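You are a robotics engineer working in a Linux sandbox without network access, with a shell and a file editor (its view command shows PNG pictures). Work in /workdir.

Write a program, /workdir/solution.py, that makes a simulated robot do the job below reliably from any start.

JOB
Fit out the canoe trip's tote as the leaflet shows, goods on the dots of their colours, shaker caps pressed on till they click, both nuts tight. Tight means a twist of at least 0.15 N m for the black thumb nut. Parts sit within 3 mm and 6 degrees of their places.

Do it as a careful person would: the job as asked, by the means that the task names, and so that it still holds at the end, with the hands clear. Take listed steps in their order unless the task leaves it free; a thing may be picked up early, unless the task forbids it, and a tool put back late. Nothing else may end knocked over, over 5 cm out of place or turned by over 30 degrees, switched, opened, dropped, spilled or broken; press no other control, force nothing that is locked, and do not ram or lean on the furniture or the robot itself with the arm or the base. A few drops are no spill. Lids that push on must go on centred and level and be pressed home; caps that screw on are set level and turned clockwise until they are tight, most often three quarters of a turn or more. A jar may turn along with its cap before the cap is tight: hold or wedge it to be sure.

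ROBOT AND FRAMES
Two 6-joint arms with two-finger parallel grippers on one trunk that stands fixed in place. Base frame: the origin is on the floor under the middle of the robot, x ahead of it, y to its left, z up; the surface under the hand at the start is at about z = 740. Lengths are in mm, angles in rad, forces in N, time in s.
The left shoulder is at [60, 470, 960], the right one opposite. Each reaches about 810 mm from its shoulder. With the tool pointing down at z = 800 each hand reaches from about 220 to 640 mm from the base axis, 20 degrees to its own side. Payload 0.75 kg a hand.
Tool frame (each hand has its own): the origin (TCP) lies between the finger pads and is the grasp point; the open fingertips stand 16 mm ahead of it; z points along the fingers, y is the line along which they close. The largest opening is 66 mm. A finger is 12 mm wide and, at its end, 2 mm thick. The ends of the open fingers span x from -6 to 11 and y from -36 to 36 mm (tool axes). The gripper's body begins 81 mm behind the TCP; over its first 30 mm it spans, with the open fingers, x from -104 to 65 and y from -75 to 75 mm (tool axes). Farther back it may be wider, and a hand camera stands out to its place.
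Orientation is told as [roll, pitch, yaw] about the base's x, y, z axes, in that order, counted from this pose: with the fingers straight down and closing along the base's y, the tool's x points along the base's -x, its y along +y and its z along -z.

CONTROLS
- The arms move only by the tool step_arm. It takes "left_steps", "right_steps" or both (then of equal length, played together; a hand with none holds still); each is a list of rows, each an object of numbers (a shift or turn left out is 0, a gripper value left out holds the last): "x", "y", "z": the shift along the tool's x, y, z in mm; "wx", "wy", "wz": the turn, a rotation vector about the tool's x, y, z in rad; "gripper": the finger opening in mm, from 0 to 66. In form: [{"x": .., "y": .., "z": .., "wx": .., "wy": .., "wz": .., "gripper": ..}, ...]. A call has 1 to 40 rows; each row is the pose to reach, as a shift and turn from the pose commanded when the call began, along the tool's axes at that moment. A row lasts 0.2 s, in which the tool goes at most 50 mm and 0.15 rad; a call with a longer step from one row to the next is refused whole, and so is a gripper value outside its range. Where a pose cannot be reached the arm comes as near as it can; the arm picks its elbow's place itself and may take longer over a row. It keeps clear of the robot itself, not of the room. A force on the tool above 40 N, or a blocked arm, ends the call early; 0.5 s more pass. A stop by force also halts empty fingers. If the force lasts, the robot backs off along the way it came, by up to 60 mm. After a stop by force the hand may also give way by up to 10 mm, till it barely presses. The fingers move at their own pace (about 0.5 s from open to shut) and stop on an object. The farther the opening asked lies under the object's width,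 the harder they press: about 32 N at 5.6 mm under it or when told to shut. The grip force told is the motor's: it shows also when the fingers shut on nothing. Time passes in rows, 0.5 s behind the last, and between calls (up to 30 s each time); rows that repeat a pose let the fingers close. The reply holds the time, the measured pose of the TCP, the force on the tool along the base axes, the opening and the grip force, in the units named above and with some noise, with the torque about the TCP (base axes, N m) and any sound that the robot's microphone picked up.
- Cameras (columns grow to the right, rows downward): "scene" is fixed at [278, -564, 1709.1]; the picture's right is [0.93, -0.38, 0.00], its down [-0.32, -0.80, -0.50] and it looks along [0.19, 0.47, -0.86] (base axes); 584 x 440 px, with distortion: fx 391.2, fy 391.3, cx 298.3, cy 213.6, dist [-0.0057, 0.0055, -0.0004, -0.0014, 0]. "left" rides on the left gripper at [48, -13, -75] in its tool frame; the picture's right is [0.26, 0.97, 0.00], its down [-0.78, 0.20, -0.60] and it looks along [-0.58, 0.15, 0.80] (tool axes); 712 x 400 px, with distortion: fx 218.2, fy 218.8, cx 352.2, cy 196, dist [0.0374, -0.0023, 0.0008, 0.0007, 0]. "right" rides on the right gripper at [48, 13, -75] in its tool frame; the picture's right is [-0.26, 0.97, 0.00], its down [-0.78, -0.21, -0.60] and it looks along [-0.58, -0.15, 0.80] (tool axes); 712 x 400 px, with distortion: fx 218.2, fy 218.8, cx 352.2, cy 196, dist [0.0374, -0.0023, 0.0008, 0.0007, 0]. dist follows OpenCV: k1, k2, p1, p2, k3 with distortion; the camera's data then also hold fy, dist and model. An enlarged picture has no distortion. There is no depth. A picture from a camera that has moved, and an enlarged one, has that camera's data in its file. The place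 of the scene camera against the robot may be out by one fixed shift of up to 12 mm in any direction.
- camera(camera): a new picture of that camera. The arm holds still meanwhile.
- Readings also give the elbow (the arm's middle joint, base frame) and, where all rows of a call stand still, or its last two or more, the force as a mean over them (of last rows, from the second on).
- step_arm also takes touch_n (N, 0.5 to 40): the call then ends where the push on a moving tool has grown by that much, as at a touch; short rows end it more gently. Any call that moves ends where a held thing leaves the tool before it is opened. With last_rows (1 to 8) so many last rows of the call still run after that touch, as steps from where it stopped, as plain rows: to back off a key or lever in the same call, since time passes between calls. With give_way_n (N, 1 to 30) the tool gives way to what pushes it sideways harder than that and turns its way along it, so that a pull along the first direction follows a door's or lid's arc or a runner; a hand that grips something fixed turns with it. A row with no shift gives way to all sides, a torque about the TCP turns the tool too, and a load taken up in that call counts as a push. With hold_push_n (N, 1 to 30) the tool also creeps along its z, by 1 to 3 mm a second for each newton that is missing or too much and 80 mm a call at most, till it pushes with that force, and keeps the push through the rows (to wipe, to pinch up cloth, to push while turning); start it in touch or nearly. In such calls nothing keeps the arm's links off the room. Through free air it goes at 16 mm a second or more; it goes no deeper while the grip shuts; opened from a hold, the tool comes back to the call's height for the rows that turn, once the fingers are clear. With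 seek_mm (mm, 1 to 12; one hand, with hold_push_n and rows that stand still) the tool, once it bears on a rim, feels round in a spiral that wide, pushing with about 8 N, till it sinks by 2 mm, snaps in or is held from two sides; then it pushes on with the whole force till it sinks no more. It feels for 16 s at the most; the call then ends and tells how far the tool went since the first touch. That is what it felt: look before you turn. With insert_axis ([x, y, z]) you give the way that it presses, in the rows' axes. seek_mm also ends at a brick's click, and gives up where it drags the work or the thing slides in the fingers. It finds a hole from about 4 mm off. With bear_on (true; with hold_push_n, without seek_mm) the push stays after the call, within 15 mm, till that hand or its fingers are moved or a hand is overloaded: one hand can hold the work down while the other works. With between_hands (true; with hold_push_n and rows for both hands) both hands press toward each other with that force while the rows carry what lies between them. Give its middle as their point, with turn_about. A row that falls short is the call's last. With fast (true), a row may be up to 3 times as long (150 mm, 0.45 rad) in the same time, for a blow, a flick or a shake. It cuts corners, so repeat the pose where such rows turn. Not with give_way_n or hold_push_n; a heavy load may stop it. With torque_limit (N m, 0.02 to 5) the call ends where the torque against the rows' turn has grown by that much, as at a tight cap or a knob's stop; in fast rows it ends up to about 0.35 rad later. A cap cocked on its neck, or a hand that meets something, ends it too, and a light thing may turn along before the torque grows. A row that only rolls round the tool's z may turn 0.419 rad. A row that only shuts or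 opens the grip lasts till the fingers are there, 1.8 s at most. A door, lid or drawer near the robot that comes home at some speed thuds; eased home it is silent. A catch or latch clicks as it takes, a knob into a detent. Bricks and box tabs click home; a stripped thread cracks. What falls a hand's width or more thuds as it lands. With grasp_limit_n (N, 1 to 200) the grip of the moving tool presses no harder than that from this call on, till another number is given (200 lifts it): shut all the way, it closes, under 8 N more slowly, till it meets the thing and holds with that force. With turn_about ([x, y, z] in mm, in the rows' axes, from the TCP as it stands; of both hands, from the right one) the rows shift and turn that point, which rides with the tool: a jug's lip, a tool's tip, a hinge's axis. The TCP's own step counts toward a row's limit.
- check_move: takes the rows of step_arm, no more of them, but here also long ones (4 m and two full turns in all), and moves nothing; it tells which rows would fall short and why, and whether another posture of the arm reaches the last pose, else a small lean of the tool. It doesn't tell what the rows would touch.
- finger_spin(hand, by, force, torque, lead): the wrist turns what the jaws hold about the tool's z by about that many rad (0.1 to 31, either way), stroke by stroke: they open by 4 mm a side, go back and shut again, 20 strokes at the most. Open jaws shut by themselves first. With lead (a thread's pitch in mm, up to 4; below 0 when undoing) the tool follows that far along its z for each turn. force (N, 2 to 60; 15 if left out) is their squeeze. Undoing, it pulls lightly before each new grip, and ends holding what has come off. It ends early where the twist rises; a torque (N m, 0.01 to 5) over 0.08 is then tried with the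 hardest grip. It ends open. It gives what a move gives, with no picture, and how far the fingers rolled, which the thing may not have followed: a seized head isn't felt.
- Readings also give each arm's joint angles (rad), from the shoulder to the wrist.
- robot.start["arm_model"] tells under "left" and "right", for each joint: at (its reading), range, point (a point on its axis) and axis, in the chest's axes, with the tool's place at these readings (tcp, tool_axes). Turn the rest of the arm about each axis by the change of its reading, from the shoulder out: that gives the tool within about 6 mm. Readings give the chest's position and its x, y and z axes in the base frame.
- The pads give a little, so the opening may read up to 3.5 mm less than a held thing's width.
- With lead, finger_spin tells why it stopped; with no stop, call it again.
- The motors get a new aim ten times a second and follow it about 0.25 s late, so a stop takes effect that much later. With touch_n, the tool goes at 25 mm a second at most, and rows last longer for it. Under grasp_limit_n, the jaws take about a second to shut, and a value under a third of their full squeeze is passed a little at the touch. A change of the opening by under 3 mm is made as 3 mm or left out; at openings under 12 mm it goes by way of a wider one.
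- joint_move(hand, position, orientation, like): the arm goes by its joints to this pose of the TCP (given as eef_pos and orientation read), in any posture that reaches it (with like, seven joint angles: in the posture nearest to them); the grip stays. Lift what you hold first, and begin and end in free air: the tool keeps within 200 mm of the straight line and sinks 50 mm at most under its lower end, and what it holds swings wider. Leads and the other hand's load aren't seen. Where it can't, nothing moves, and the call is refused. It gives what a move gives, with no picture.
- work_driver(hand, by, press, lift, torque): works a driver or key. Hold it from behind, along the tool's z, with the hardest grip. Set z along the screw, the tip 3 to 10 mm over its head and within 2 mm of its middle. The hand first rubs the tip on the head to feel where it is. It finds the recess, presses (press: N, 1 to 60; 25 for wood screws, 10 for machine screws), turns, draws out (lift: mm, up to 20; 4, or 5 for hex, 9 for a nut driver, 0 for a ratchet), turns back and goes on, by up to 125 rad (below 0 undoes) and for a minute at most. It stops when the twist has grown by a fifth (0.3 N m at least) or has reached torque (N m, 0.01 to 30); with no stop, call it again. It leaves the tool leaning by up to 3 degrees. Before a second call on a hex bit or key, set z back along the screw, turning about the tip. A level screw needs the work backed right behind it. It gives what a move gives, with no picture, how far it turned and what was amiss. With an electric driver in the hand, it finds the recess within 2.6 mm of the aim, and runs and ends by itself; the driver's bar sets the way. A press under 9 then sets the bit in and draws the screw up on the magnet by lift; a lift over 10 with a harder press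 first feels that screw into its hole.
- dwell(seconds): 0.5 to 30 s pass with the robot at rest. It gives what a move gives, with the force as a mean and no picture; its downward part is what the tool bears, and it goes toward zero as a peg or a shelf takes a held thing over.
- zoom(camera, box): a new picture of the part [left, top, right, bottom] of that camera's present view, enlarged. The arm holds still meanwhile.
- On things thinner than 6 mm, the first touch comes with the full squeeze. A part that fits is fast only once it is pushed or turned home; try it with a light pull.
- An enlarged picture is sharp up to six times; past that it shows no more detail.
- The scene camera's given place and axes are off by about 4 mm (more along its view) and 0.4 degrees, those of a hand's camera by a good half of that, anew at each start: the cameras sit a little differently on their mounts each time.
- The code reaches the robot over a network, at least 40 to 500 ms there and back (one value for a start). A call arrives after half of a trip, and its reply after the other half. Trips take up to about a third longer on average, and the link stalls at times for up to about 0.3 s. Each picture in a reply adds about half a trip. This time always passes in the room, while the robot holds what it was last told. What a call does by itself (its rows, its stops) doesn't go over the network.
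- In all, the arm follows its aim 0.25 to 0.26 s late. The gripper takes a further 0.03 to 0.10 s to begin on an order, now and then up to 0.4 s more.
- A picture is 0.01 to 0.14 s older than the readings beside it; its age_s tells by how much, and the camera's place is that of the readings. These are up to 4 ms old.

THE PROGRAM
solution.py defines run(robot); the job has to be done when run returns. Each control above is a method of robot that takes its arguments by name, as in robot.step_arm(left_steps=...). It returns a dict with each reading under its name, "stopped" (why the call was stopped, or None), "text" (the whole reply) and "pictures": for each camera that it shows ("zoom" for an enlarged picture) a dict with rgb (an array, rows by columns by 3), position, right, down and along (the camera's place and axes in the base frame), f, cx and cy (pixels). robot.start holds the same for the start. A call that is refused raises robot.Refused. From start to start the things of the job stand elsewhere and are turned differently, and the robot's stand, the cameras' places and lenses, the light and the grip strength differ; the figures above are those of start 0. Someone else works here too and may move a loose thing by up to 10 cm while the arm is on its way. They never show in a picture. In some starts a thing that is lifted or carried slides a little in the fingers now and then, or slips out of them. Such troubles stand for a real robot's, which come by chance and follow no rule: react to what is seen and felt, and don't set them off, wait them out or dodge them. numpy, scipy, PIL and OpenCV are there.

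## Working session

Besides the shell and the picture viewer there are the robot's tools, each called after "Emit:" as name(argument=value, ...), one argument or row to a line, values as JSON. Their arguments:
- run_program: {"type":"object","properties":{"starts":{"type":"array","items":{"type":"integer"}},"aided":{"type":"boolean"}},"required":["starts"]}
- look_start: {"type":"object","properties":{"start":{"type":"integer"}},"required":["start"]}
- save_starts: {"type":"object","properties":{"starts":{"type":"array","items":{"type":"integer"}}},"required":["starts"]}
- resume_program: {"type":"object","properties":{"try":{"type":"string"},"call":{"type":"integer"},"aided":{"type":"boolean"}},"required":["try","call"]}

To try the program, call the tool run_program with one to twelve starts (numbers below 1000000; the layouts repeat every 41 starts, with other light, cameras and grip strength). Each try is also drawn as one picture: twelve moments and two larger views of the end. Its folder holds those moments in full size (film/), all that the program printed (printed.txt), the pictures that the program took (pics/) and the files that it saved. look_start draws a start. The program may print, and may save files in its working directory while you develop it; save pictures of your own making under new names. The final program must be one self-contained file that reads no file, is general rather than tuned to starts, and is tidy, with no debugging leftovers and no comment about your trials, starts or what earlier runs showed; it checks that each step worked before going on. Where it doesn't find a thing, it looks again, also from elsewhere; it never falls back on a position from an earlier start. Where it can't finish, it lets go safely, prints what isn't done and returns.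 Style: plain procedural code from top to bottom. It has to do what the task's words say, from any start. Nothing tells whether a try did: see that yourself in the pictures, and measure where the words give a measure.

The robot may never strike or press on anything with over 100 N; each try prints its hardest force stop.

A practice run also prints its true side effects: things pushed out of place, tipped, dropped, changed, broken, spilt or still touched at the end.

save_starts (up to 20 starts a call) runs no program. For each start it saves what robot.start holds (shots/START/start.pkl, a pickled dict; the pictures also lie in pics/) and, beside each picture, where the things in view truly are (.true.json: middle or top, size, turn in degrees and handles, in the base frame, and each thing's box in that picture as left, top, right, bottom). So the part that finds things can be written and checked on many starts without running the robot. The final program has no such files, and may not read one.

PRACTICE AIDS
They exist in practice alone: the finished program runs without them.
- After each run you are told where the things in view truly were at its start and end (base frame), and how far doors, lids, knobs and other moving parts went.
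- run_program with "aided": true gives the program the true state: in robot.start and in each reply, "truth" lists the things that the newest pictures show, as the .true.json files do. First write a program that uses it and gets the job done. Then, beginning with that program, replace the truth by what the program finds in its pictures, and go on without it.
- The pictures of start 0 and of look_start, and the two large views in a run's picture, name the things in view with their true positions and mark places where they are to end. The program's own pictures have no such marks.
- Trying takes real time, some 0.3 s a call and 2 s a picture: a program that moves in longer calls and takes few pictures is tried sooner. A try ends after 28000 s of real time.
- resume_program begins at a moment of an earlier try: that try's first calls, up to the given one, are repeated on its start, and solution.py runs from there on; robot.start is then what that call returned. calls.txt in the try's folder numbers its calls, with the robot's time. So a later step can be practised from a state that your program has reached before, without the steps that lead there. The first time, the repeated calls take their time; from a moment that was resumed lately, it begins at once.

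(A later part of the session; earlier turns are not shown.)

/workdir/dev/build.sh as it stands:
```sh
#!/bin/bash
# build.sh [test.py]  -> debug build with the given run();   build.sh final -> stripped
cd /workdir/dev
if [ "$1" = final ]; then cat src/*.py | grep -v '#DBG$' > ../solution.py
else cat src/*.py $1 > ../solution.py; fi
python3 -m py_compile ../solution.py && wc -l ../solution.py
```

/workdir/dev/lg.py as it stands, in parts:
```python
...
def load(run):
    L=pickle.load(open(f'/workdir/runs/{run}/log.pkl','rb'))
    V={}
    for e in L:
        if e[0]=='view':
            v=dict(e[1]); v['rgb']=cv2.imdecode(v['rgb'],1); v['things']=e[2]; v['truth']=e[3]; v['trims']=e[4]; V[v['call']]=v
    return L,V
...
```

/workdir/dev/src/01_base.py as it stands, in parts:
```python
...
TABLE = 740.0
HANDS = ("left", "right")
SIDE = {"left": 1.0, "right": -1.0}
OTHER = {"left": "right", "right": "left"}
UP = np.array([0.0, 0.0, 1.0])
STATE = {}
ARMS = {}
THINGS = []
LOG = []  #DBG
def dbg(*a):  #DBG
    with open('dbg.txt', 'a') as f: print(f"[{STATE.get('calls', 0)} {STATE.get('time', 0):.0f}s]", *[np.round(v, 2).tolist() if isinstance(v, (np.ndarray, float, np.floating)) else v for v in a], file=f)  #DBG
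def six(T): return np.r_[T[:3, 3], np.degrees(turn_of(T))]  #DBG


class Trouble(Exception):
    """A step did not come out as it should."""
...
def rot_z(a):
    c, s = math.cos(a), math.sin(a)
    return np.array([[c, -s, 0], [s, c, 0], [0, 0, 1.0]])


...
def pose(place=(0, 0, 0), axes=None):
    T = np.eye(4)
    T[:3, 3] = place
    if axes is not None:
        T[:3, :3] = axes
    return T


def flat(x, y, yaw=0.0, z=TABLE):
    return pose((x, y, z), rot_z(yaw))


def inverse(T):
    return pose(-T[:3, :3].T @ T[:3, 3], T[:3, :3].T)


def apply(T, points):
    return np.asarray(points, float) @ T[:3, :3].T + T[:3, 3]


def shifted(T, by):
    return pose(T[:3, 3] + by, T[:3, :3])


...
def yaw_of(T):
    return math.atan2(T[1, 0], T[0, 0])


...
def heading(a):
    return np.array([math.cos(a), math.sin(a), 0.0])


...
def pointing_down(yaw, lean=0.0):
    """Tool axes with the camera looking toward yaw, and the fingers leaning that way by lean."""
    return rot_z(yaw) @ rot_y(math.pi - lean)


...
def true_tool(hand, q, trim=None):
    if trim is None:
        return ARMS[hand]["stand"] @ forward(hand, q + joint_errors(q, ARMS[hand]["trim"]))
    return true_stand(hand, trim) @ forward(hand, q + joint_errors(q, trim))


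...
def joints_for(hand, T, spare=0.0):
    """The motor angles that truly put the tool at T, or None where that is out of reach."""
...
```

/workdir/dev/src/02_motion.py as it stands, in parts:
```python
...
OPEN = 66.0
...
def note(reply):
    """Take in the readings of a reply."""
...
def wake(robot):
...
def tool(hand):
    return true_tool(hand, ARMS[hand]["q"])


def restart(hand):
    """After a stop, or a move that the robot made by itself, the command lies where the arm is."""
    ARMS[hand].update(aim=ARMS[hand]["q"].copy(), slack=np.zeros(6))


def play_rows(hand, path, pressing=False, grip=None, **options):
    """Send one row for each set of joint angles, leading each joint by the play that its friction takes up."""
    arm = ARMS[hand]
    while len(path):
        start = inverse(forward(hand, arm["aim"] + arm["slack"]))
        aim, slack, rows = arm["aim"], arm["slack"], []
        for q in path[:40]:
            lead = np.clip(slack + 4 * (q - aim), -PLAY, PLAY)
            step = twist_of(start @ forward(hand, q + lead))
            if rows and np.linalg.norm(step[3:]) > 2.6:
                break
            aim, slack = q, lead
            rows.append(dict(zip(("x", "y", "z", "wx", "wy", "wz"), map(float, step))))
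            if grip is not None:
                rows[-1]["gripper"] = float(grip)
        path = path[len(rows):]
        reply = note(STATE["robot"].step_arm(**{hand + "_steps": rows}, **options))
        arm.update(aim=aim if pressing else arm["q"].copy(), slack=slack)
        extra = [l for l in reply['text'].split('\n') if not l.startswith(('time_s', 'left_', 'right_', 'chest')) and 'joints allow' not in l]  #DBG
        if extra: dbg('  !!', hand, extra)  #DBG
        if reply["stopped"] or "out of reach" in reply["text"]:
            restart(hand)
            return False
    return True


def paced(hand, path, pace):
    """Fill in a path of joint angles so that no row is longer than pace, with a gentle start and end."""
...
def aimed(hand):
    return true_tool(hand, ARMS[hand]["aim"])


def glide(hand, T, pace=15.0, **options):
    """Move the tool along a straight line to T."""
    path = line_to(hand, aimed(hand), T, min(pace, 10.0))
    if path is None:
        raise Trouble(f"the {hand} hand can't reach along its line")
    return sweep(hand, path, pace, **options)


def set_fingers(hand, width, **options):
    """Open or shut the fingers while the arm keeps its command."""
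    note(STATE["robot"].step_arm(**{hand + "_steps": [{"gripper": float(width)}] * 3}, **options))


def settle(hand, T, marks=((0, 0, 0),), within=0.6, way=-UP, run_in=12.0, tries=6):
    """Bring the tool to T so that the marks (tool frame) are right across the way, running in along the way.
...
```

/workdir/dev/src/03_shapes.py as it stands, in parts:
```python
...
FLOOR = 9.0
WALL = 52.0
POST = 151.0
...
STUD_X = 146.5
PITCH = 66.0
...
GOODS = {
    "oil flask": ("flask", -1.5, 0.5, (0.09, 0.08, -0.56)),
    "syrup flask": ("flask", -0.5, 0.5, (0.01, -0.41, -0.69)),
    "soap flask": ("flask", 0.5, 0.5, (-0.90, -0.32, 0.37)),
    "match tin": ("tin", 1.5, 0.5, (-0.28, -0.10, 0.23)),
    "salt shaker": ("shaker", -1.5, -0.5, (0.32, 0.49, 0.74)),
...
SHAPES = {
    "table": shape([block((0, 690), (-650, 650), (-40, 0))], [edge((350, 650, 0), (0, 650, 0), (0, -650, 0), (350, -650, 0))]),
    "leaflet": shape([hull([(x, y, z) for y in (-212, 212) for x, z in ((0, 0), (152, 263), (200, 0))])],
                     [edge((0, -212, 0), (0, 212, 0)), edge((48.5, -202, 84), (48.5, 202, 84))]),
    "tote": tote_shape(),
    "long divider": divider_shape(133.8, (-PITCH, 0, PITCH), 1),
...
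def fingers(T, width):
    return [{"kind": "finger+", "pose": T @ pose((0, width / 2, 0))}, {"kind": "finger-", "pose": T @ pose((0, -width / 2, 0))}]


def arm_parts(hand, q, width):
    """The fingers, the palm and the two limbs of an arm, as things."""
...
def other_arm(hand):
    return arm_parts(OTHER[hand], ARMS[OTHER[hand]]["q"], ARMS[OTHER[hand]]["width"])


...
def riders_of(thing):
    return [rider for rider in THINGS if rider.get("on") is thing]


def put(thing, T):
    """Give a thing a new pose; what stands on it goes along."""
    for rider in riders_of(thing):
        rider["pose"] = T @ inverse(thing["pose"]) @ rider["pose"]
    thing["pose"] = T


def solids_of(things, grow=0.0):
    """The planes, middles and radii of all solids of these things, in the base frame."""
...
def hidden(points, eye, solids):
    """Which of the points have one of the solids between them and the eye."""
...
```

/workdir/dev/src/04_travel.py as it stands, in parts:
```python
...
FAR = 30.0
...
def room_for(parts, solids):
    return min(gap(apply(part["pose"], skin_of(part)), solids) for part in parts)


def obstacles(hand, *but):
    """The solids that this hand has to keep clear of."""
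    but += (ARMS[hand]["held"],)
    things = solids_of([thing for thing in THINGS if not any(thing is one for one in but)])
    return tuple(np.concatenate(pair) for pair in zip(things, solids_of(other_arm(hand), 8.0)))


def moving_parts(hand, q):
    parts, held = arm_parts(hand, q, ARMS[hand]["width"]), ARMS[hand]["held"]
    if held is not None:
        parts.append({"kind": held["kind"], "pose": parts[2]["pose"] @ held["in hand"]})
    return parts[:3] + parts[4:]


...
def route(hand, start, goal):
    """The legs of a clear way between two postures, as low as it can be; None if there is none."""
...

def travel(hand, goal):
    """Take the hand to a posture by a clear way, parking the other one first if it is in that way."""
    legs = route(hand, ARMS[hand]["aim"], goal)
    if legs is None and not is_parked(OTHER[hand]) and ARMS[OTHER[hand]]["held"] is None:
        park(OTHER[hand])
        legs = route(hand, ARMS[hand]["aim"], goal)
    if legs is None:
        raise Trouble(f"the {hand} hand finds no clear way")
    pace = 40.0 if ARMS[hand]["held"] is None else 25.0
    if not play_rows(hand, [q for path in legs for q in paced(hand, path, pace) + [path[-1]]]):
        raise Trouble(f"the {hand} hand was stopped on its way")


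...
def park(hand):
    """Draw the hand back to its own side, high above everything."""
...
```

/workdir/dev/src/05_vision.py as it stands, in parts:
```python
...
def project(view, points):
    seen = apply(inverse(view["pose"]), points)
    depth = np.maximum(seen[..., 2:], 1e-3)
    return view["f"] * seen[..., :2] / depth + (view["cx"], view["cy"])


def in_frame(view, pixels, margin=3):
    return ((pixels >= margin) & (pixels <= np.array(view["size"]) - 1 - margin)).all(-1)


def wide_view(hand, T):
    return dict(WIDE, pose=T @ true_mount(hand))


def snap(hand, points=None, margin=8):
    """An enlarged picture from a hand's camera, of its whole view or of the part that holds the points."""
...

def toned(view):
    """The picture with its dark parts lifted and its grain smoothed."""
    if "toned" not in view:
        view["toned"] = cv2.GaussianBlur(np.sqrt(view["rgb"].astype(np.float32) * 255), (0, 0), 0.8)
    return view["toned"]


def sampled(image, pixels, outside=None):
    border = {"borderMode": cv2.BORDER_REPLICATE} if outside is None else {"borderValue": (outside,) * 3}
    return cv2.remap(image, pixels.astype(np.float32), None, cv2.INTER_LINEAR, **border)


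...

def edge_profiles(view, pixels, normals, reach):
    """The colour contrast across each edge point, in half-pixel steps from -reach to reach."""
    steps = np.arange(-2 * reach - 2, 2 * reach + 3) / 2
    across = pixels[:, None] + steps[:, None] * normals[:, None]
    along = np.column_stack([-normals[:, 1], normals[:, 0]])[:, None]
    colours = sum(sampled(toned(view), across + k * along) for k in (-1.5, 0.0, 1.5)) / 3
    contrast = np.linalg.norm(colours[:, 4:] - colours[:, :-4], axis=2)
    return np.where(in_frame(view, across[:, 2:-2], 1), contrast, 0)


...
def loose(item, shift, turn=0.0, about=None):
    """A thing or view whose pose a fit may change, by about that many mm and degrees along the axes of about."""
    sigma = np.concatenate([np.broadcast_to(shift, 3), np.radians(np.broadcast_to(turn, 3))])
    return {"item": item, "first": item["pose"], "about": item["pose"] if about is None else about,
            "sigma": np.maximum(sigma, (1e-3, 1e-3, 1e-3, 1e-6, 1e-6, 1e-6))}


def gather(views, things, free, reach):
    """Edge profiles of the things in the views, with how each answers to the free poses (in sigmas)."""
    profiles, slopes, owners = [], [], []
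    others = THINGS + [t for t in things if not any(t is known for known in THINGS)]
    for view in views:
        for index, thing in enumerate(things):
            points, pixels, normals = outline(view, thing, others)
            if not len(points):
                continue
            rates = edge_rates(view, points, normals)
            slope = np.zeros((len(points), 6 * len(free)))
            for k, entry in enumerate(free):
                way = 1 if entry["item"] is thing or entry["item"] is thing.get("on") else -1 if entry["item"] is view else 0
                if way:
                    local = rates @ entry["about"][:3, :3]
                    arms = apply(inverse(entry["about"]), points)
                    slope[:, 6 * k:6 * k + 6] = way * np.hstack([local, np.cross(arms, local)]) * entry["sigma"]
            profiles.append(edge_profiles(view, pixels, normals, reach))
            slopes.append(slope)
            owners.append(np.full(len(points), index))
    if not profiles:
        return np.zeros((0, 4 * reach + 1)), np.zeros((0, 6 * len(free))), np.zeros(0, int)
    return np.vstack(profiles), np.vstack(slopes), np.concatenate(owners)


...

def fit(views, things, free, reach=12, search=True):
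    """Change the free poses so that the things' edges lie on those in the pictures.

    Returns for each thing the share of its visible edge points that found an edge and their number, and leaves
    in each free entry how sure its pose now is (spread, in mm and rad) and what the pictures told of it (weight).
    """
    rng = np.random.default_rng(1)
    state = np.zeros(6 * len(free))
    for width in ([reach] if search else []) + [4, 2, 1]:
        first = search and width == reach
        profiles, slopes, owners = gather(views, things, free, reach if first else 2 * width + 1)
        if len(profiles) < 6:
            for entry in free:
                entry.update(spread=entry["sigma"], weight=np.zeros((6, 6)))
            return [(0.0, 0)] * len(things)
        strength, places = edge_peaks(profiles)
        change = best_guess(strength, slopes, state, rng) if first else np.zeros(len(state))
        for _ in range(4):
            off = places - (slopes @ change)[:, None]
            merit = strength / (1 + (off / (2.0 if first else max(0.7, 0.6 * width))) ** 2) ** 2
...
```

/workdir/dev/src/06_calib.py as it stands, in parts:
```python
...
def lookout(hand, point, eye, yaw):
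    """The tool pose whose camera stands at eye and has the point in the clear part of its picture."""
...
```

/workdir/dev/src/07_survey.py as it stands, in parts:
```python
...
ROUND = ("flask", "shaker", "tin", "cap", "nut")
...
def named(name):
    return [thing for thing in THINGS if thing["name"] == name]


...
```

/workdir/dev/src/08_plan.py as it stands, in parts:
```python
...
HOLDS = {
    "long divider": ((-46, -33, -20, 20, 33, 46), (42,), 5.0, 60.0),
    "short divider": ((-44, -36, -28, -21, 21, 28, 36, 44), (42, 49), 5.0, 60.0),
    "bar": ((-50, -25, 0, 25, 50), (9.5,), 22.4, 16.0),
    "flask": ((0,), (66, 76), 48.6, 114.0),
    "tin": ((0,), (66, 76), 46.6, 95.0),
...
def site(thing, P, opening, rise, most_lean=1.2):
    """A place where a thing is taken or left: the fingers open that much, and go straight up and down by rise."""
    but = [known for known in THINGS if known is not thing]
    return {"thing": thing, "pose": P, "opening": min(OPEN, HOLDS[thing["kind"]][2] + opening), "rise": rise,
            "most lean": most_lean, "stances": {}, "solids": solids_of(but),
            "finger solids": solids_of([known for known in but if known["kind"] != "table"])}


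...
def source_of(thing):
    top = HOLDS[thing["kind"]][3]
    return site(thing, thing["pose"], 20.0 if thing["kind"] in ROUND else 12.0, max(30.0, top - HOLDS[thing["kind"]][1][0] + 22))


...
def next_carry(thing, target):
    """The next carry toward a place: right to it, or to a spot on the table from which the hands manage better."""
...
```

```bash
cd /workdir/dev; python3 - <<'EOF'
p='/workdir/dev/src/05_vision.py'; s=open(p).read()
s=s.replace('''def toned(view):
    """The picture with its dark parts lifted and its grain smoothed."""
    if "toned" not in view:
        view["toned"] = cv2.GaussianBlur(np.sqrt(view["rgb"].astype(np.float32) * 255), (0, 0), 0.8)
    return view["toned"]
''','''def toned(view, coarse=1):
    """The picture with its dark parts lifted and its grain smoothed."""
    if ("toned", coarse) not in view:
        view["toned", coarse] = cv2.GaussianBlur(np.sqrt(view["rgb"].astype(np.float32) * 255), (0, 0), 0.4 + 0.4 * coarse)
    return view["toned", coarse]
''')
s=s.replace('''def edge_profiles(view, pixels, normals, reach):
    """The colour contrast across each edge point, in half-pixel steps from -reach to reach."""
    steps = np.arange(-2 * reach - 2, 2 * reach + 3) / 2
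''','''def edge_profiles(view, pixels, normals, reach, coarse):
    """The colour contrast across each edge point, in half steps from -reach to reach; a step is coarse pixels."""
    steps = np.arange(-2 * reach - 2, 2 * reach + 3) / 2 * coarse
''')
s=s.replace('sampled(toned(view), across + k * along)','sampled(toned(view, coarse), across + k * coarse * along)')
s=s.replace('''def gather(views, things, free, reach):
    """Edge profiles of the things in the views, with how each answers to the free poses (in sigmas)."""
''','''def gather(views, things, free, reach, doubt):
    """Edge profiles of the things in the views, with how each answers to the free poses (in sigmas).

    The profiles are made coarse enough for doubt sigmas to move an edge by no more than a few steps.
    """
''')
s=s.replace('''            profiles.append(edge_profiles(view, pixels, normals, reach))
            slopes.append(slope)
''','''            coarse = int(np.clip(round(doubt * np.median(np.linalg.norm(slope, axis=1)) / 5), 1, 5))
            profiles.append(edge_profiles(view, pixels, normals, reach, coarse))
            slopes.append(slope / coarse)
''')
s=s.replace('''    for width in ([reach] if search else []) + [4, 2, 1]:
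        first = search and width == reach
        profiles, slopes, owners = gather(views, things, free, reach if first else 2 * width + 1)
''','''    for width, doubt in ((reach, 1.0), (4, 0.5), (2, 0.2), (1, 0.0)):
        first = doubt == 1.0
        profiles, slopes, owners = gather(views, things, free, reach if first else 2 * width + 1, doubt)
''')
s=s.replace('def fit(views, things, free, reach=12, search=True):','def fit(views, things, free, reach=12):')
open(p,'w').write(s)
p='/workdir/dev/src/02_motion.py'; s=open(p).read()
s=s.replace('''        if extra: dbg('  !!', hand, extra)  #DBG
''','''        if extra: dbg('  !!', hand, extra)  #DBG
        if STATE.get('trace'): dbg('      rows', hand, len(rows), 'miss', tool(hand)[:3, 3] - true_tool(hand, aim)[:3, 3], 'F', arm['force'], 'w', arm['width'])  #DBG
''')
open(p,'w').write(s)
EOF
cat > src/09_handle.py <<'EOF'
# ---------------------------------------------------------------- looking, taking and leaving

def corners_of(thing):
    return apply(thing["pose"], np.vstack(SHAPES[thing["kind"]]["corners"]))


def around(P, half, height):
    return apply(P, [(a * half, b * half, z) for a in (-1, 1) for b in (-1, 1) for z in (0, height)])


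def level(thing):
    put(thing, flat(*thing["pose"][:2, 3], yaw_of(thing["pose"])))


def fit_standing(views, thing, doubt=2.5):
    """Fit a thing that stands on the table, with all that is on it; returns the share of its edges that were found."""
    level(thing)
    group = [thing] + riders_of(thing)
    entry = loose(thing, (doubt, doubt, 0.8), (0.15, 0.15, 0.0 if thing["kind"] in ROUND else 0.3 * doubt))
    shares = np.array(fit(views, group, [entry]))
    dbg('    fit', thing['name'], shares.round(2), 'moved', six(inverse(entry['first']) @ thing['pose']))  #DBG
    return shares[:, 0] @ shares[:, 1] / (shares[:, 1].sum() + 5)


def fit_held(views, hand, base=None, slide=1.5):
    """Fit the thing in the hand, and the one that it is going to; returns the shares of their edges that were found."""
    held, T = ARMS[hand]["held"], tool(hand)
    free = [loose(held, (slide, 0.3, slide), (0.3, slide, 0.3), T @ pose((0, 0, 10)))]
    free += [loose(view, 1.5, 0.3, T) for view in views if view["hand"] != hand]
    group = [held]
    if base is not None:
        level(base)
        free.append(loose(base, (2, 2, 0.8), (0.15, 0.15, 0.6), pose((*T[:2, 3], TABLE))))
        group += [base] + [rider for rider in riders_of(base) if rider is not held]
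    shares = np.array(fit(views, group, free))
    dbg('    held', held['name'], shares.round(2), 'slid', six(inverse(T @ pose((0, 0, 10))) @ held['pose'] @ inverse(held['in hand']) @ pose((0, 0, 10))), 'sd', free[0]['spread'] * (1, 1, 1, 57, 57, 57))  #DBG
    for e in free[1:]: dbg('       other', six(inverse(e['about']) @ e['item']['pose'] @ inverse(e['first']) @ e['about']))  #DBG
    held["in hand"] = inverse(T) @ held["pose"]
    return shares[0, 0], shares[1:, 0] @ shares[1:, 1] / (shares[1:, 1].sum() + 5)


def watch(hand, points, toward, distance=230.0):
    """Move a free hand to where its camera sees as many of the points as it can, looking roughly along toward."""
    rng, middle, stands = np.random.default_rng(4), points.mean(0), []
    solids, blinds = obstacles(hand), solids_of(THINGS + other_arm(hand), -0.6)
    for _ in range(500):
        yaw, pitch = rng.uniform(-math.pi, math.pi), rng.uniform(0.5, 1.3)
        sight = math.cos(pitch) * heading(yaw) - math.sin(pitch) * UP
        eye = middle - sight * distance * rng.uniform(0.8, 1.5)
        T = lookout(hand, middle, eye, yaw + rng.normal() * 0.6)
        q = joints_for(hand, T, 0.1)
        if q is not None:
            view = wide_view(hand, T)
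            seen = in_frame(view, project(view, points), 20) & ~hidden(points, eye, blinds) & ~hidden(points, eye, solids_of(fingers(T, OPEN), 2.0))
            stands.append((3 * seen.mean() + abs(sight @ toward) - np.linalg.norm(eye - middle) / distance, q))
    if ARMS[hand]["width"] < OPEN - 3:
        set_fingers(hand, OPEN)
    for score, q in sorted(stands, key=lambda stand: -stand[0]):
        if room_for(moving_parts(hand, q), solids) >= FAR:
            dbg('    watch', hand, score, true_tool(hand, q)[:3, 3])  #DBG
            return travel(hand, q)
    raise Trouble(f"the {hand} hand finds no place to look from")


def posture(hand, T):
    q = joints_for(hand, T, -0.07)
    if q is None:
        raise Trouble(f"the {hand} hand can't reach its place")
    return q


def take(thing, plan):
    """Look at the thing from right above, grip it and lift it."""
    hand, grip, place = plan["hand"], plan["grip"], source_of(thing)
    arm, base = ARMS[hand], thing.get("on") or thing
    thing["pose"] = plan["from"]["pose"]
    if room_for(arm_parts(hand, plan["from"]["q"], OPEN), solids_of(other_arm(hand))) < FAR:
        park(OTHER[hand])
    travel(hand, posture(hand, shifted(thing["pose"] @ grip, place["rise"] * UP)))
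    set_fingers(hand, OPEN)
    view = snap(hand, corners_of(thing), 15)
    if fit_standing([view], base) < 0.4:
        raise Trouble(f"the {thing['name']} isn't where it was")
    if place["opening"] < OPEN - 3:
        set_fingers(hand, place["opening"])
    T = thing["pose"] @ grip
    glide(hand, shifted(T, 12 * UP))
    settle(hand, T, [(0, 0, 10)], 0.4 if thing["kind"] == "nut" else 1.0)
    set_fingers(hand, 0.0)
    dbg('  gripped', thing['name'], arm['width'], six(inverse(T) @ tool(hand)))  #DBG
    if abs(arm["width"] + 1.5 - HOLDS[thing["kind"]][2]) > 3.5:
        raise Trouble(f"the {thing['name']} isn't in the fingers")
    seat = inverse(tool(hand)) @ thing["pose"]
    thing.update({"in hand": shifted(seat, (0, -(seat @ grip @ (0, 0, 10, 1))[1], 0)), "on": None})
    arm["held"] = thing
    glide(hand, shifted(aimed(hand), place["rise"] * UP))


def let_go(hand, opening, rise):
    """Open the fingers and lift them straight off the thing."""
    set_fingers(hand, min(OPEN, opening))
    ARMS[hand]["held"] = None
    glide(hand, shifted(tool(hand), rise * UP))


def over(hand, P, height):
    """The tool pose that holds the thing in the hand that high over the pose P."""
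    return shifted(P @ inverse(ARMS[hand]["held"]["in hand"]), height * UP)


def lower(hand, P, height, pace=6.0, **options):
    """Push the held thing down to that height over P; returns how far over P it got."""
    glide(hand, over(hand, P, height), pace, pressing=True, **options)
    return ARMS[hand]["held"]["pose"][2, 3] - P[2, 3]


EOF
cat > ulib.py <<'EOF'


def restore(robot, path):
    wake(robot)
    arms, things = pickle.load(open(path, 'rb'))[:2]
    for h in HANDS:
        for k in ('trim', 'stand', 'bias', 'looks', 'held'): ARMS[h][k] = arms[h][k]
    THINGS[:] = things
    note(robot.start)
    for h in HANDS: restart(h)


def keep(name):
    pickle.dump((ARMS, THINGS), open(name + '.pkl', 'wb')); dbg('KEEP', name)


def test(robot, path, fn):
    restore(robot, path)
    try: fn()
    except Exception: dbg(traceback.format_exc()[-900:])
    finally: pickle.dump(LOG, open('log.pkl', 'wb'))
EOF
cat > u5.py <<'EOF'


def put_divider(divider, seat, top):
    tote = named("tote")[0]
    long = divider["kind"] == "long divider"
    half = 133.8 if long else 67.9
    plan = next_carry(divider, site(divider, tote["pose"] @ seat, 7.0, top + 8))
    dbg('plan', plan['hand'], plan['cost'], math.degrees(plan['lean']), plan['grip'][:3, 3])
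    hand = plan["hand"]
    seat = inverse(tote["pose"]) @ plan["to"]["pose"]
    take(divider, plan)
    P = tote["pose"] @ seat
    for turn in ((0.3, -0.3) if long else (0.0,)):
        q = joints_for(hand, over(hand, P @ pose(axes=rot_z(turn)), top + 15))
        if q is not None: break
    travel(hand, q)
    marks = [(x, 0, z) for x in np.linspace(-half, half, 5) for z in (top + 3, top + 70)]
    watch(OTHER[hand], apply(P, marks), P[:3, 1])
    for stage in range(2):
        views = [snap(hand, np.vstack([around(P, 70, 60), corners_of(divider)])), snap(OTHER[hand], apply(P, marks), 25)]
        fit_held(views, hand, tote)
        P = tote["pose"] @ seat
        glide(hand, over(hand, P, top + 15))
        settle(hand, over(hand, P, top + 4), apply(divider["in hand"], [(-half, 0, 0), (half, 0, 0)]), 0.6)
    STATE['trace'] = 1
    for h in (top - 10, 20, 5, -3):
        dbg('lower', h, lower(hand, P, h), six(inverse(P) @ divider['pose']))
    STATE['trace'] = 0
    let_go(hand, 12, 40)
    divider.update(on=tote, pose=P)
    views = [snap(hand, around(P, 70, 60)), snap(OTHER[hand], apply(P, marks), 25)]
    fit_standing(views[1:], tote)
    e = loose(divider, (0.5, 0.5, 2), (0.5, 1, 0.3)); dbg('check', fit(views[1:], [divider], [e]), six(inverse(e['first']) @ divider['pose']))
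    divider['pose'] = tote['pose'] @ seat


def main():
    tote = named("tote")[0]
    put_divider(named("long divider")[0], pose((0, 0, FLOOR)), WALL - FLOOR)
    keep('s1')
    for divider, x in zip(named("short divider"), sorted((-PITCH, 0, PITCH), key=lambda x: apply(tote["pose"], (x, 0, 0))[1])):
        put_divider(divider, flat(x, 0, math.pi / 2, FLOOR), 60)
    keep('s2')


def run(robot):
    test(robot, '/workdir/runs/014_start4/state2.pkl', main)
EOF
./build.sh "ulib.py u5.py"; tail -3 ../runs/014_start4/calls.txt; ls ../runs/014_start4
```

```text
1590 ../solution.py
80 121.7 s zoom
81 124.2 s step_arm
82 124.3 s zoom
calls.txt
dbg.txt
film
film.png
log.pkl
pics
printed.txt
solution.py
state.pkl
state2.pkl
```

Emit:
resume_program(
  try="014_start4",
  call=82,
)

```text
start 4: the program ran to its end; ended at 202 s after 46 calls; force stops 0; side effects: tb cross0 is still touched; picture: runs/015_start4/film.png
truly, at the start (base frame, mm): plywood tote middle [429.0, 55.0, 828.0], turned -91.0 degrees; long divider middle [420.0, 270.0, 778.0], turned 0.0 degrees; short divider middle [420.0, 310.0, 778.0], turned 0.0 degrees; short divider middle [420.0, 350.0, 778.0], turned 0.0 degrees; short divider middle [420.0, 390.0, 778.0], turned 0.0 degrees; salt shaker middle [436.0, -265.0, 782.0], turned -25.0 degrees; pepper shaker middle [588.0, 95.0, 782.0], turned -56.0 degrees; cinnamon shaker middle [677.0, -338.0, 782.0], turned 11.0 degrees; chili shaker middle [536.0, -208.0, 782.0], turned -29.0 degrees; oil flask middle [368.0, -390.0, 797.0], turned 2.0 degrees; syrup flask middle [462.0, -141.0, 797.0], turned -5.0 degrees; soap flask middle [508.0, -364.0, 797.0], turned -173.0 degrees; match tin middle [648.0, -190.0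, 787.0], turned -157.0 degrees; carrying bar middle [286.0, 84.0, 748.0], turned 93.0 degrees; shaker cap middle [306.0, -138.0, 747.0], turned -161.0 degrees; shaker cap middle [325.0, -465.0, 747.0], turned -172.0 degrees
truly, at the end (base frame, mm): plywood tote middle [429.0, 55.0, 828.0], turned -91.0 degrees; long divider middle [429.0, 54.0, 779.0], turned -91.0 degrees; short divider middle [431.0, -8.0, 852.0], turned -1.0 degrees; short divider middle [420.0, 350.0, 778.0], turned 0.0 degrees; short divider middle [420.0, 390.0, 778.0], turned 0.0 degrees; salt shaker middle [436.0, -265.0, 782.0], turned -25.0 degrees; pepper shaker middle [588.0, 95.0, 782.0], turned -56.0 degrees; cinnamon shaker middle [677.0, -338.0, 782.0], turned 11.0 degrees; chili shaker middle [536.0, -208.0, 782.0], turned -29.0 degrees; oil flask middle [368.0, -390.0, 797.0], turned 2.0 degrees; syrup flask middle [462.0, -141.0, 797.0], turned -5.0 degrees; soap flask middle [508.0, -364.0, 797.0], turned -173.0 degrees; match tin middle [648.0, -190.0, 787.0], turned -157.0 degrees; carrying bar middle [286.0, 84.0, 748.0], turned 93.0 degrees; shaker cap middle [306.0, -138.0, 747.0], turned -161.0 degrees; shaker cap middle [325.0, -465.0, 747.0], turned -172.0 degrees
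```

```bash
cd /workdir/runs/015_start4; cat dbg.txt | cut -c1-260
```

```text
[1 124s] plan left 0.21 -0.0 [-31.5, 0.0, 52.0]
[4 128s]     fit rack [[0.0, 0.0], [0.87, 283.0], [0.96, 173.0], [0.92, 118.0], [0.98, 90.0]] moved [-0.76, -0.03, 0.67, 0.09, 0.08, -0.02]
[7 133s]     settle left 1 0.21 [0.16]
[8 134s]   gripped long divider 3.9 [0.11, -0.31, 0.96, 0.07, -0.44, 0.17]
[10 143s]     watch right 2.21 [258.6, 19.99, 975.63]
[13 147s]     held long divider [[0.85, 624.0], [0.83, 1192.0]] slid [0.04, 0.21, 0.72, 0.03, -0.27, 0.15] sd [0.12, 0.05, 0.18, 0.07, 0.08, 0.06]
[13 147s]        other [0.46, 0.74, 0.16, 0.17, 0.08, 0.0]
[13 147s]        other [-0.36, 0.55, -0.34, -0.05, 0.11, 0.04]
[20 159s]     settle left 6 0.72 [-0.01, -0.63]
[22 159s]     held long divider [[0.85, 609.0], [0.81, 1159.0]] slid [-0.07, -0.03, -0.12, 0.03, 0.02, 0.02] sd [0.11, 0.05, 0.15, 0.07, 0.08, 0.06]
[22 159s]        other [0.74, 1.07, 0.31, 0.15, 0.07, -0.02]
[22 159s]        other [0.35, 0.11, -0.21, -0.02, 0.09, -0.02]
[27 167s]     settle left 4 0.45 [-0.59, -0.15]
[28 168s]       rows left 4 miss [-0.34, -0.51, 0.6] F [0.3, -0.7, 2.4] w 3.9
[28 168s] lower 33.0 33.68 [0.64, -0.47, 33.67, 0.07, -0.13, -0.28]
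[29 170s]       rows left 4 miss [-0.01, -0.71, -0.3] F [-0.5, -1.2, 0.4] w 3.9
[29 170s] lower 20 19.7 [0.72, -0.15, 19.7, 0.02, -0.01, -0.25]
[30 171s]       rows left 4 miss [0.13, -0.8, 0.28] F [0.2, -0.3, 1.9] w 3.9
[30 171s] lower 5 5.28 [0.8, -0.03, 5.28, 0.03, 0.0, -0.33]
[31 172s]       rows left 3 miss [0.44, -0.86, 2.98] F [-0.9, 0.2, 8.3] w 3.9
[31 172s] lower -3 -0.02 [0.85, 0.3, -0.02, 0.03, 0.01, -0.32]
[35 176s]     fit tote [[0.8, 869.0], [0.86, 415.0]] moved [0.99, -0.08, -0.09, 0.02, -0.0, -0.1]
[35 176s] check [(np.float32(0.8904604), 415)] [0.47, -0.13, 0.41, 0.24, 0.07, 0.1]
[35 176s] KEEP s1
[35 176s] plan left 0.23 6.0 [-35.55, 0.0, 52.1]
[38 184s]     fit rack [[0.0, 0.0], [0.88, 261.0], [0.96, 220.0], [0.96, 163.0]] moved [-0.2, -0.06, 0.09, 0.18, 0.06, -0.0]
[44 193s]     settle left 4 0.82 [-0.66]
[45 195s]   gripped short divider 3.9 [-0.64, -0.27, -0.29, -0.4, -0.25, -0.07]
[47 202s]     watch right 2.1 [501.21, -99.47, 952.68]
[47 202s] Traceback (most recent call last):
  File "solution.py", line 1541, in test
    try: fn()
         ~~^^
  File "solution.py", line 1585, in main
    put_divider(divider, flat(x, 0, math.pi / 2, FLOOR), 60)
    ~~~~~~~~~~~^^^^^^^^^^^^^^^^^^^^^^^^^^^^^^^^^^^^^^^^^^^^^
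  File "solution.py", line 1561, in put_divider
    watch(OTHER[hand], apply(P, marks), P[:3, 1])
    ~~~~~^^^^^^^^^^^^^^^^^^^^^^^^^^^^^^^^^^^^^^^^
  File "solution.py", line 1467, in watch
    return travel(hand, q)
  File "solution.py", line 686, in travel
    raise Trouble(f"the {hand} hand finds no clear way")
<run_path>.Trouble: the right hand finds no clear way
```

View /workdir/runs/015_start4/film.png

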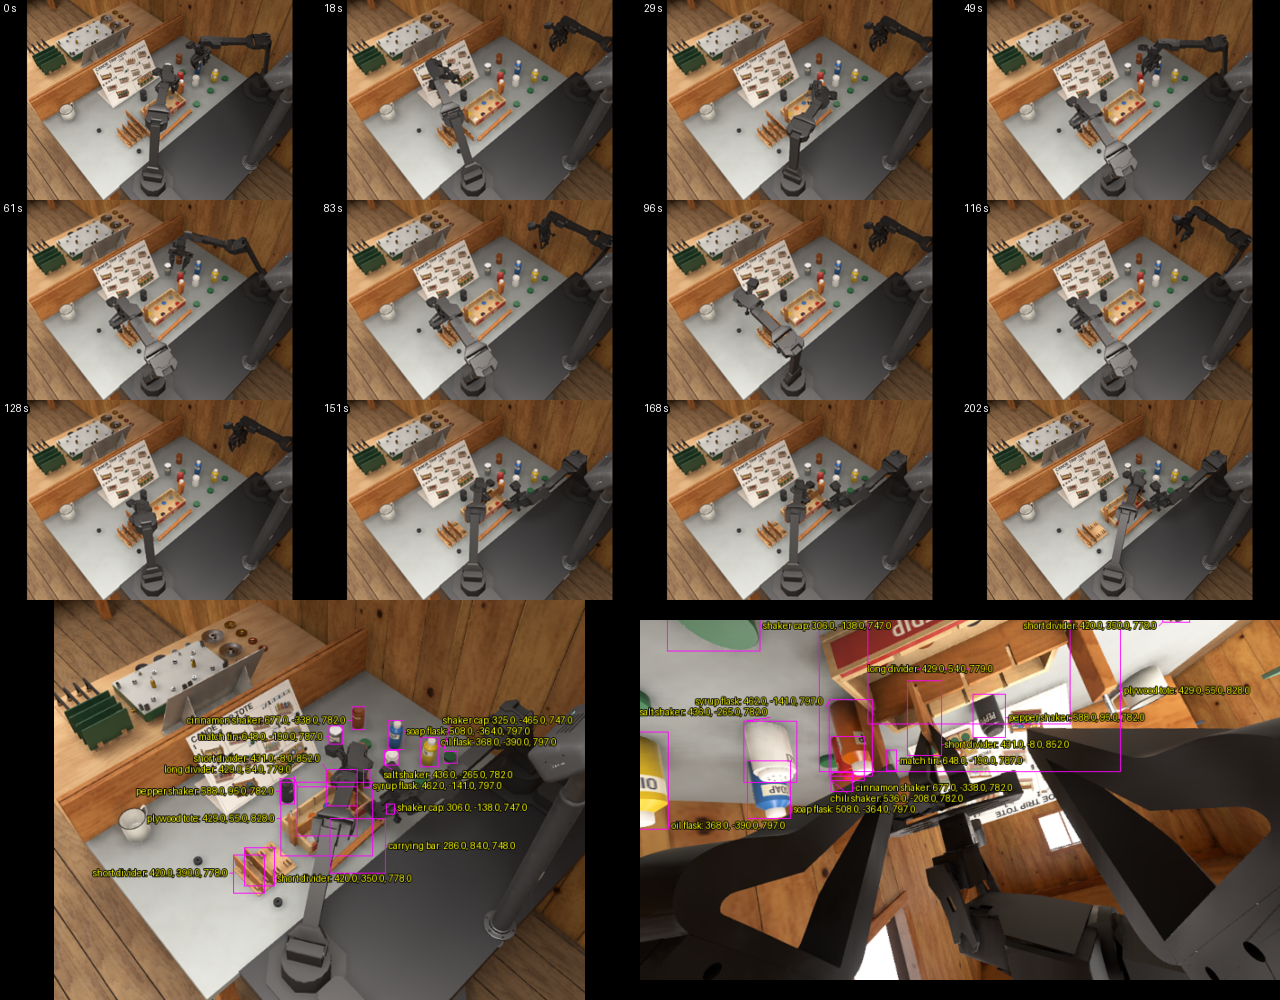

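```bash
cd /workdir/dev; python3 - <<'EOF'
p='/workdir/dev/src/04_travel.py'; s=open(p).read()
i=s.index('def travel(')
s=s[:i]+'''def follow(hand, legs):
    pace = 40.0 if ARMS[hand]["held"] is None else 25.0
    if not play_rows(hand, [q for path in legs for q in paced(hand, path, pace) + [path[-1]]]):
        raise Trouble(f"the {hand} hand was stopped on its way")


def parking(hand):
    return joints_for(hand, pose((290, 430 * SIDE[hand], 1090), pointing_down(0.0)))


def park(hand):
    """Draw the hand back to its own side, high above everything."""
    if np.abs(ARMS[hand]["q"] - parking(hand)).max() > 0.15:
        legs = route(hand, ARMS[hand]["aim"], parking(hand))
        if legs is None:
            raise Trouble(f"the {hand} hand can't draw back")
        follow(hand, legs)


def travel(hand, goal):
    """Take the hand to a posture by a clear way, with the other one out of that way."""
    park(OTHER[hand])
    legs = route(hand, ARMS[hand]["aim"], goal)
    if legs is None:
        raise Trouble(f"the {hand} hand finds no clear way")
    follow(hand, legs)


'''
open(p,'w').write(s)
p='/workdir/dev/src/09_handle.py'; s=open(p).read()
s=s.replace('distance=230.0','distance=280.0')
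s=s.replace('''        if q is not None:
            view = wide_view''','''        if q is not None and T[2, 3] > TABLE + 190 and T[2, 2] < -0.45:
            view = wide_view''')
s=s.replace('''    for score, q in sorted(stands, key=lambda stand: -stand[0]):
        if room_for(moving_parts(hand, q), solids) >= FAR:
            dbg('    watch', hand, score, true_tool(hand, q)[:3, 3])  #DBG
            return travel(hand, q)
''','''    stands = [q for _, q in sorted(stands, key=lambda stand: -stand[0]) if room_for(moving_parts(hand, q), solids) >= FAR]
    for q in stands[:6]:
        legs = route(hand, ARMS[hand]["aim"], q)
        if legs:
            return follow(hand, legs)
''')
s=s.replace('''    if room_for(arm_parts(hand, plan["from"]["q"], OPEN), solids_of(other_arm(hand))) < FAR:
        park(OTHER[hand])
''','')
open(p,'w').write(s)
EOF
cat > src/10_steps.py <<'EOF'
# ---------------------------------------------------------------- the steps of the leaflet

def set_down(hand, P):
    """Stand the held thing on the table at P."""
    thing = ARMS[hand]["held"]
    travel(hand, posture(hand, over(hand, P, 25)))
    fit_held([snap(hand, corners_of(thing), 15)], hand)
    lower(hand, P, 8, 12.0)
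    lower(hand, P, -3, 4.0)
    put(thing, flat(*thing["pose"][:2, 3], yaw_of(thing["pose"])))
    let_go(hand, source_of(thing)["opening"], source_of(thing)["rise"])


def fetch(thing, base, seat, opening, rise, most_lean=1.2):
    """Take the thing into the hand that can bring it to its seat on the base; returns that hand and the seat as turned for it."""
    for _ in range(4):
        plan = next_carry(thing, site(thing, base["pose"] @ seat, opening, rise, most_lean))
        if plan is None:
            raise Trouble(f"no hand can bring the {thing['name']} to its place")
        dbg('plan', thing['name'], plan['hand'], plan['cost'], math.degrees(plan['lean']), plan.get('relay'), plan['to']['pose'][:2, 3])  #DBG
        turned = inverse(base["pose"]) @ plan["to"]["pose"]
        take(thing, plan)
        if not plan.get("relay"):
            return plan["hand"], turned
        set_down(plan["hand"], plan["to"]["pose"])
    raise Trouble(f"the {thing['name']} doesn't get to its place")


def put_divider(divider, seat):
    tote, long = named("tote")[0], divider["kind"] == "long divider"
    half, top = (133.8, WALL - FLOOR) if long else (67.9, 60.0)
    hand, seat = fetch(divider, tote, seat, 7.0, top + 15)
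    P = tote["pose"] @ seat
    askew = [joints_for(hand, over(hand, P @ pose(axes=rot_z(turn)), top + 15), -0.05) for turn in ((0.3, -0.3) if long else (0.0,))]
    travel(hand, [q for q in askew if q is not None][0])
    marks = [(x, 0, z) for x in np.linspace(-half, half, 5) for z in (top + 3, top + 70)]
    watch(OTHER[hand], apply(P, marks), P[:3, 1])
    for stage in range(2 if long else 1):
        views = [snap(hand, np.vstack([around(P, 70, 60), corners_of(divider)])), snap(OTHER[hand], apply(P, marks), 25)]
        fit_held(views, hand, tote)
        P = tote["pose"] @ seat
        glide(hand, over(hand, P, top + 15))
    settle(hand, over(hand, P, top + 4), apply(divider["in hand"], [(-half, 0, 0), (half, 0, 0)]), 0.7)
    for h in (top - 10, 38, 20, 5, -3):
        dbg('lower', h, lower(hand, P, h), six(inverse(P) @ divider['pose']), ARMS[hand]['force'])
    let_go(hand, 12, 40)
    divider.update(on=tote, pose=P)


def put_good(good):
    tote, (_, column, row, _) = named("tote")[0], GOODS[good["name"]]
    hand, seat = fetch(good, tote, pose((column * PITCH, row * PITCH, FLOOR)), 7.0, 72.0)
    travel(hand, posture(hand, over(hand, tote["pose"] @ seat, 72)))
    P = tote["pose"] @ seat
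    fit_held([snap(hand, np.vstack([around(P, 60, 60), corners_of(good)]))], hand, tote)
    P = tote["pose"] @ seat
    glide(hand, over(hand, P, 68))
    glide(hand, over(hand, P, 15), 10.0)
    settle(hand, over(hand, P, 3), [good["in hand"][:3, 3]], 0.7)
    dbg('lower', lower(hand, P, -3, 4.0), six(inverse(P) @ good['pose']), ARMS[hand]['force'])
    let_go(hand, HOLDS[good["kind"]][2] + 7, 70)
    good.update(on=tote, pose=P)
    set_fingers(hand, OPEN)
    view = snap(hand, around(P, 60, 110))
    fit_standing([view], tote)
    e = loose(good, (2, 2, 0.3), (0.2, 0.2, 0)); dbg('check', fit([view], [good], [e]), six(inverse(e['first']) @ good['pose']))


def put_cap(cap, shaker):
    tote = named("tote")[0]
    hand, seat = fetch(cap, tote, inverse(tote["pose"]) @ shaker["pose"] @ pose((0, 0, 74)), 7.0, 40.0)
    travel(hand, posture(hand, over(hand, tote["pose"] @ seat, 40)))
    P = tote["pose"] @ seat
    fit_held([snap(hand, np.vstack([around(P, 60, 10), corners_of(cap)]))], hand, tote)
    P = tote["pose"] @ seat
    glide(hand, over(hand, P, 25))
    settle(hand, over(hand, P, 13), [cap["in hand"][:3, 3]], 0.5)
    for h in (8, 4, 0, -3, -6, -9):
        dbg('lower', h, lower(hand, P, h, 3.0), six(inverse(P) @ cap['pose']), ARMS[hand]['force'], ARMS[hand]['width'])
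    let_go(hand, 56, 40)
    cap.update(on=tote, pose=P)
    set_fingers(hand, OPEN)
    view = snap(hand, around(P, 50, 10))
    fit_standing([view], tote)
    e = loose(cap, (1, 1, 3), (2, 2, 0)); dbg('check', fit([view], [cap], [e]), six(inverse(e['first']) @ cap['pose']))


def put_bar(bar):
    tote = named("tote")[0]
    hand, seat = fetch(bar, tote, pose((0, 0, POST)), 10.0, 45.0)
    P = tote["pose"] @ seat
    travel(hand, posture(hand, over(hand, P, 45)))
    marks = [(x, 0, z) for x in np.linspace(-STUD_X - 13, STUD_X + 13, 5) for z in (10, 62)]
    watch(OTHER[hand], apply(P, marks), P[:3, 1])
    views = [snap(hand, np.vstack([around(tote["pose"], 70, 60), corners_of(bar)])), snap(OTHER[hand], apply(P, marks), 25)]
    fit_held(views, hand, tote)
    P = tote["pose"] @ seat
    settle(hand, over(hand, P, 29), apply(bar["in hand"], [(-STUD_X, 0, 0), (STUD_X, 0, 0)]), 0.5)
    for h in (22, 16, 8, -3):
        dbg('lower', h, lower(hand, P, h, 3.0), six(inverse(P) @ bar['pose']), ARMS[hand]['force'])
    let_go(hand, 35, 40)
    bar.update(on=tote, pose=P)


def put_nut(nut, x):
    tote = named("tote")[0]
    hand, seat = fetch(nut, tote, pose((x, 0, POST + 16)), 10.0, 30.0, 0.0)
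    P = tote["pose"] @ seat
    T = over(hand, P, 30)
    travel(hand, posture(hand, shifted(T, -28 * T[:3, 0])))
    fit_held([snap(hand, np.vstack([around(P, 35, 10), corners_of(nut)]))], hand, tote)
    P = tote["pose"] @ seat
    glide(hand, over(hand, P, 24))
    settle(hand, over(hand, P, 12), [nut["in hand"][:3, 3]], 0.4)
    for h in (8, 6):
        dbg('lower', h, lower(hand, P, h, 3.0), six(inverse(P) @ nut['pose']), ARMS[hand]['force'])
    keep(f'nut{x:.0f}')
    for _ in range(4):
        reply = note(STATE["robot"].finger_spin(hand=hand, by=25.0, force=20.0, torque=0.25, lead=1.0))
        restart(hand)
        dbg('spin', [l for l in reply['text'].split('\n') if not l.startswith(('time_s', 'left_', 'right_', 'chest'))], reply['stopped'], six(inverse(P) @ nut['pose']), ARMS[hand]['width'], ARMS[hand]['torque'])
        if reply['stopped']: break
    let_go(hand, 45, 30)
    nut.update(on=tote, pose=P)


EOF
cat > u5.py <<'EOF'


def main():
    tote = named("tote")[0]
    put_divider(named("long divider")[0], pose((0, 0, FLOOR)))
    for divider, x in zip(named("short divider"), sorted((-PITCH, 0, PITCH), key=lambda x: apply(tote["pose"], (x, 0, 0))[1])):
        put_divider(divider, flat(x, 0, math.pi / 2, FLOOR))
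    keep('s2')
    for row in (0.5, -0.5):
        for name, (_, column, its_row, _) in sorted(GOODS.items(), key=lambda entry: abs(entry[1][1])):
            if its_row == row:
                put_good(named(name)[0])
    keep('s3')


def run(robot):
    test(robot, '/workdir/runs/014_start4/state2.pkl', main)
EOF
./build.sh "ulib.py u5.py"
```

```text
1684 ../solution.py
```

Emit:
resume_program(
  try="014_start4",
  call=82,
)

```text
start 4: the program ran to its end; ended at 770 s after 363 calls; force stops 0; side effects: none; picture: runs/016_start4/film.png
truly, at the start (base frame, mm): plywood tote middle [429.0, 55.0, 828.0], turned -91.0 degrees; long divider middle [420.0, 270.0, 778.0], turned 0.0 degrees; short divider middle [420.0, 310.0, 778.0], turned 0.0 degrees; short divider middle [420.0, 350.0, 778.0], turned 0.0 degrees; short divider middle [420.0, 390.0, 778.0], turned 0.0 degrees; salt shaker middle [436.0, -265.0, 782.0], turned -25.0 degrees; pepper shaker middle [588.0, 95.0, 782.0], turned -56.0 degrees; cinnamon shaker middle [677.0, -338.0, 782.0], turned 11.0 degrees; chili shaker middle [536.0, -208.0, 782.0], turned -29.0 degrees; oil flask middle [368.0, -390.0, 797.0], turned 2.0 degrees; syrup flask middle [462.0, -141.0, 797.0], turned -5.0 degrees; soap flask middle [508.0, -364.0, 797.0], turned -173.0 degrees; match tin middle [648.0, -190.0, 787.0], turned -157.0 degrees; carrying bar middle [286.0, 84.0, 748.0], turned 93.0 degrees; shaker cap middle [306.0, -138.0, 747.0], turned -161.0 degrees; shaker cap middle [325.0, -465.0, 747.0], turned -172.0 degrees
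truly, at the end (base frame, mm): plywood tote middle [429.0, 55.0, 828.0], turned -91.0 degrees; long divider middle [429.0, 55.0, 779.0], turned -91.0 degrees; short divider middle [428.0, -11.0, 779.0], turned -1.0 degrees; short divider middle [429.0, 55.0, 779.0], turned -1.0 degrees; short divider middle [430.0, 121.0, 779.0], turned -1.0 degrees; salt shaker middle [399.0, 154.0, 791.0], turned 34.0 degrees; pepper shaker middle [398.0, 88.0, 791.0], turned -66.0 degrees; cinnamon shaker middle [396.0, 23.0, 791.0], turned 51.0 degrees; chili shaker middle [395.0, -44.0, 791.0], turned -50.0 degrees; oil flask middle [465.0, 154.0, 806.0], turned 56.0 degrees; syrup flask middle [465.0, 89.0, 806.0], turned -6.0 degrees; soap flask middle [462.0, 23.0, 806.0], turned -134.0 degrees; match tin middle [460.0, -45.0, 796.0], turned -138.0 degrees; carrying bar middle [286.0, 84.0, 748.0], turned 93.0 degrees; shaker cap middle [306.0, -138.0, 747.0], turned -161.0 degrees; shaker cap middle [325.0, -465.0, 747.0], turned -172.0 degrees
```

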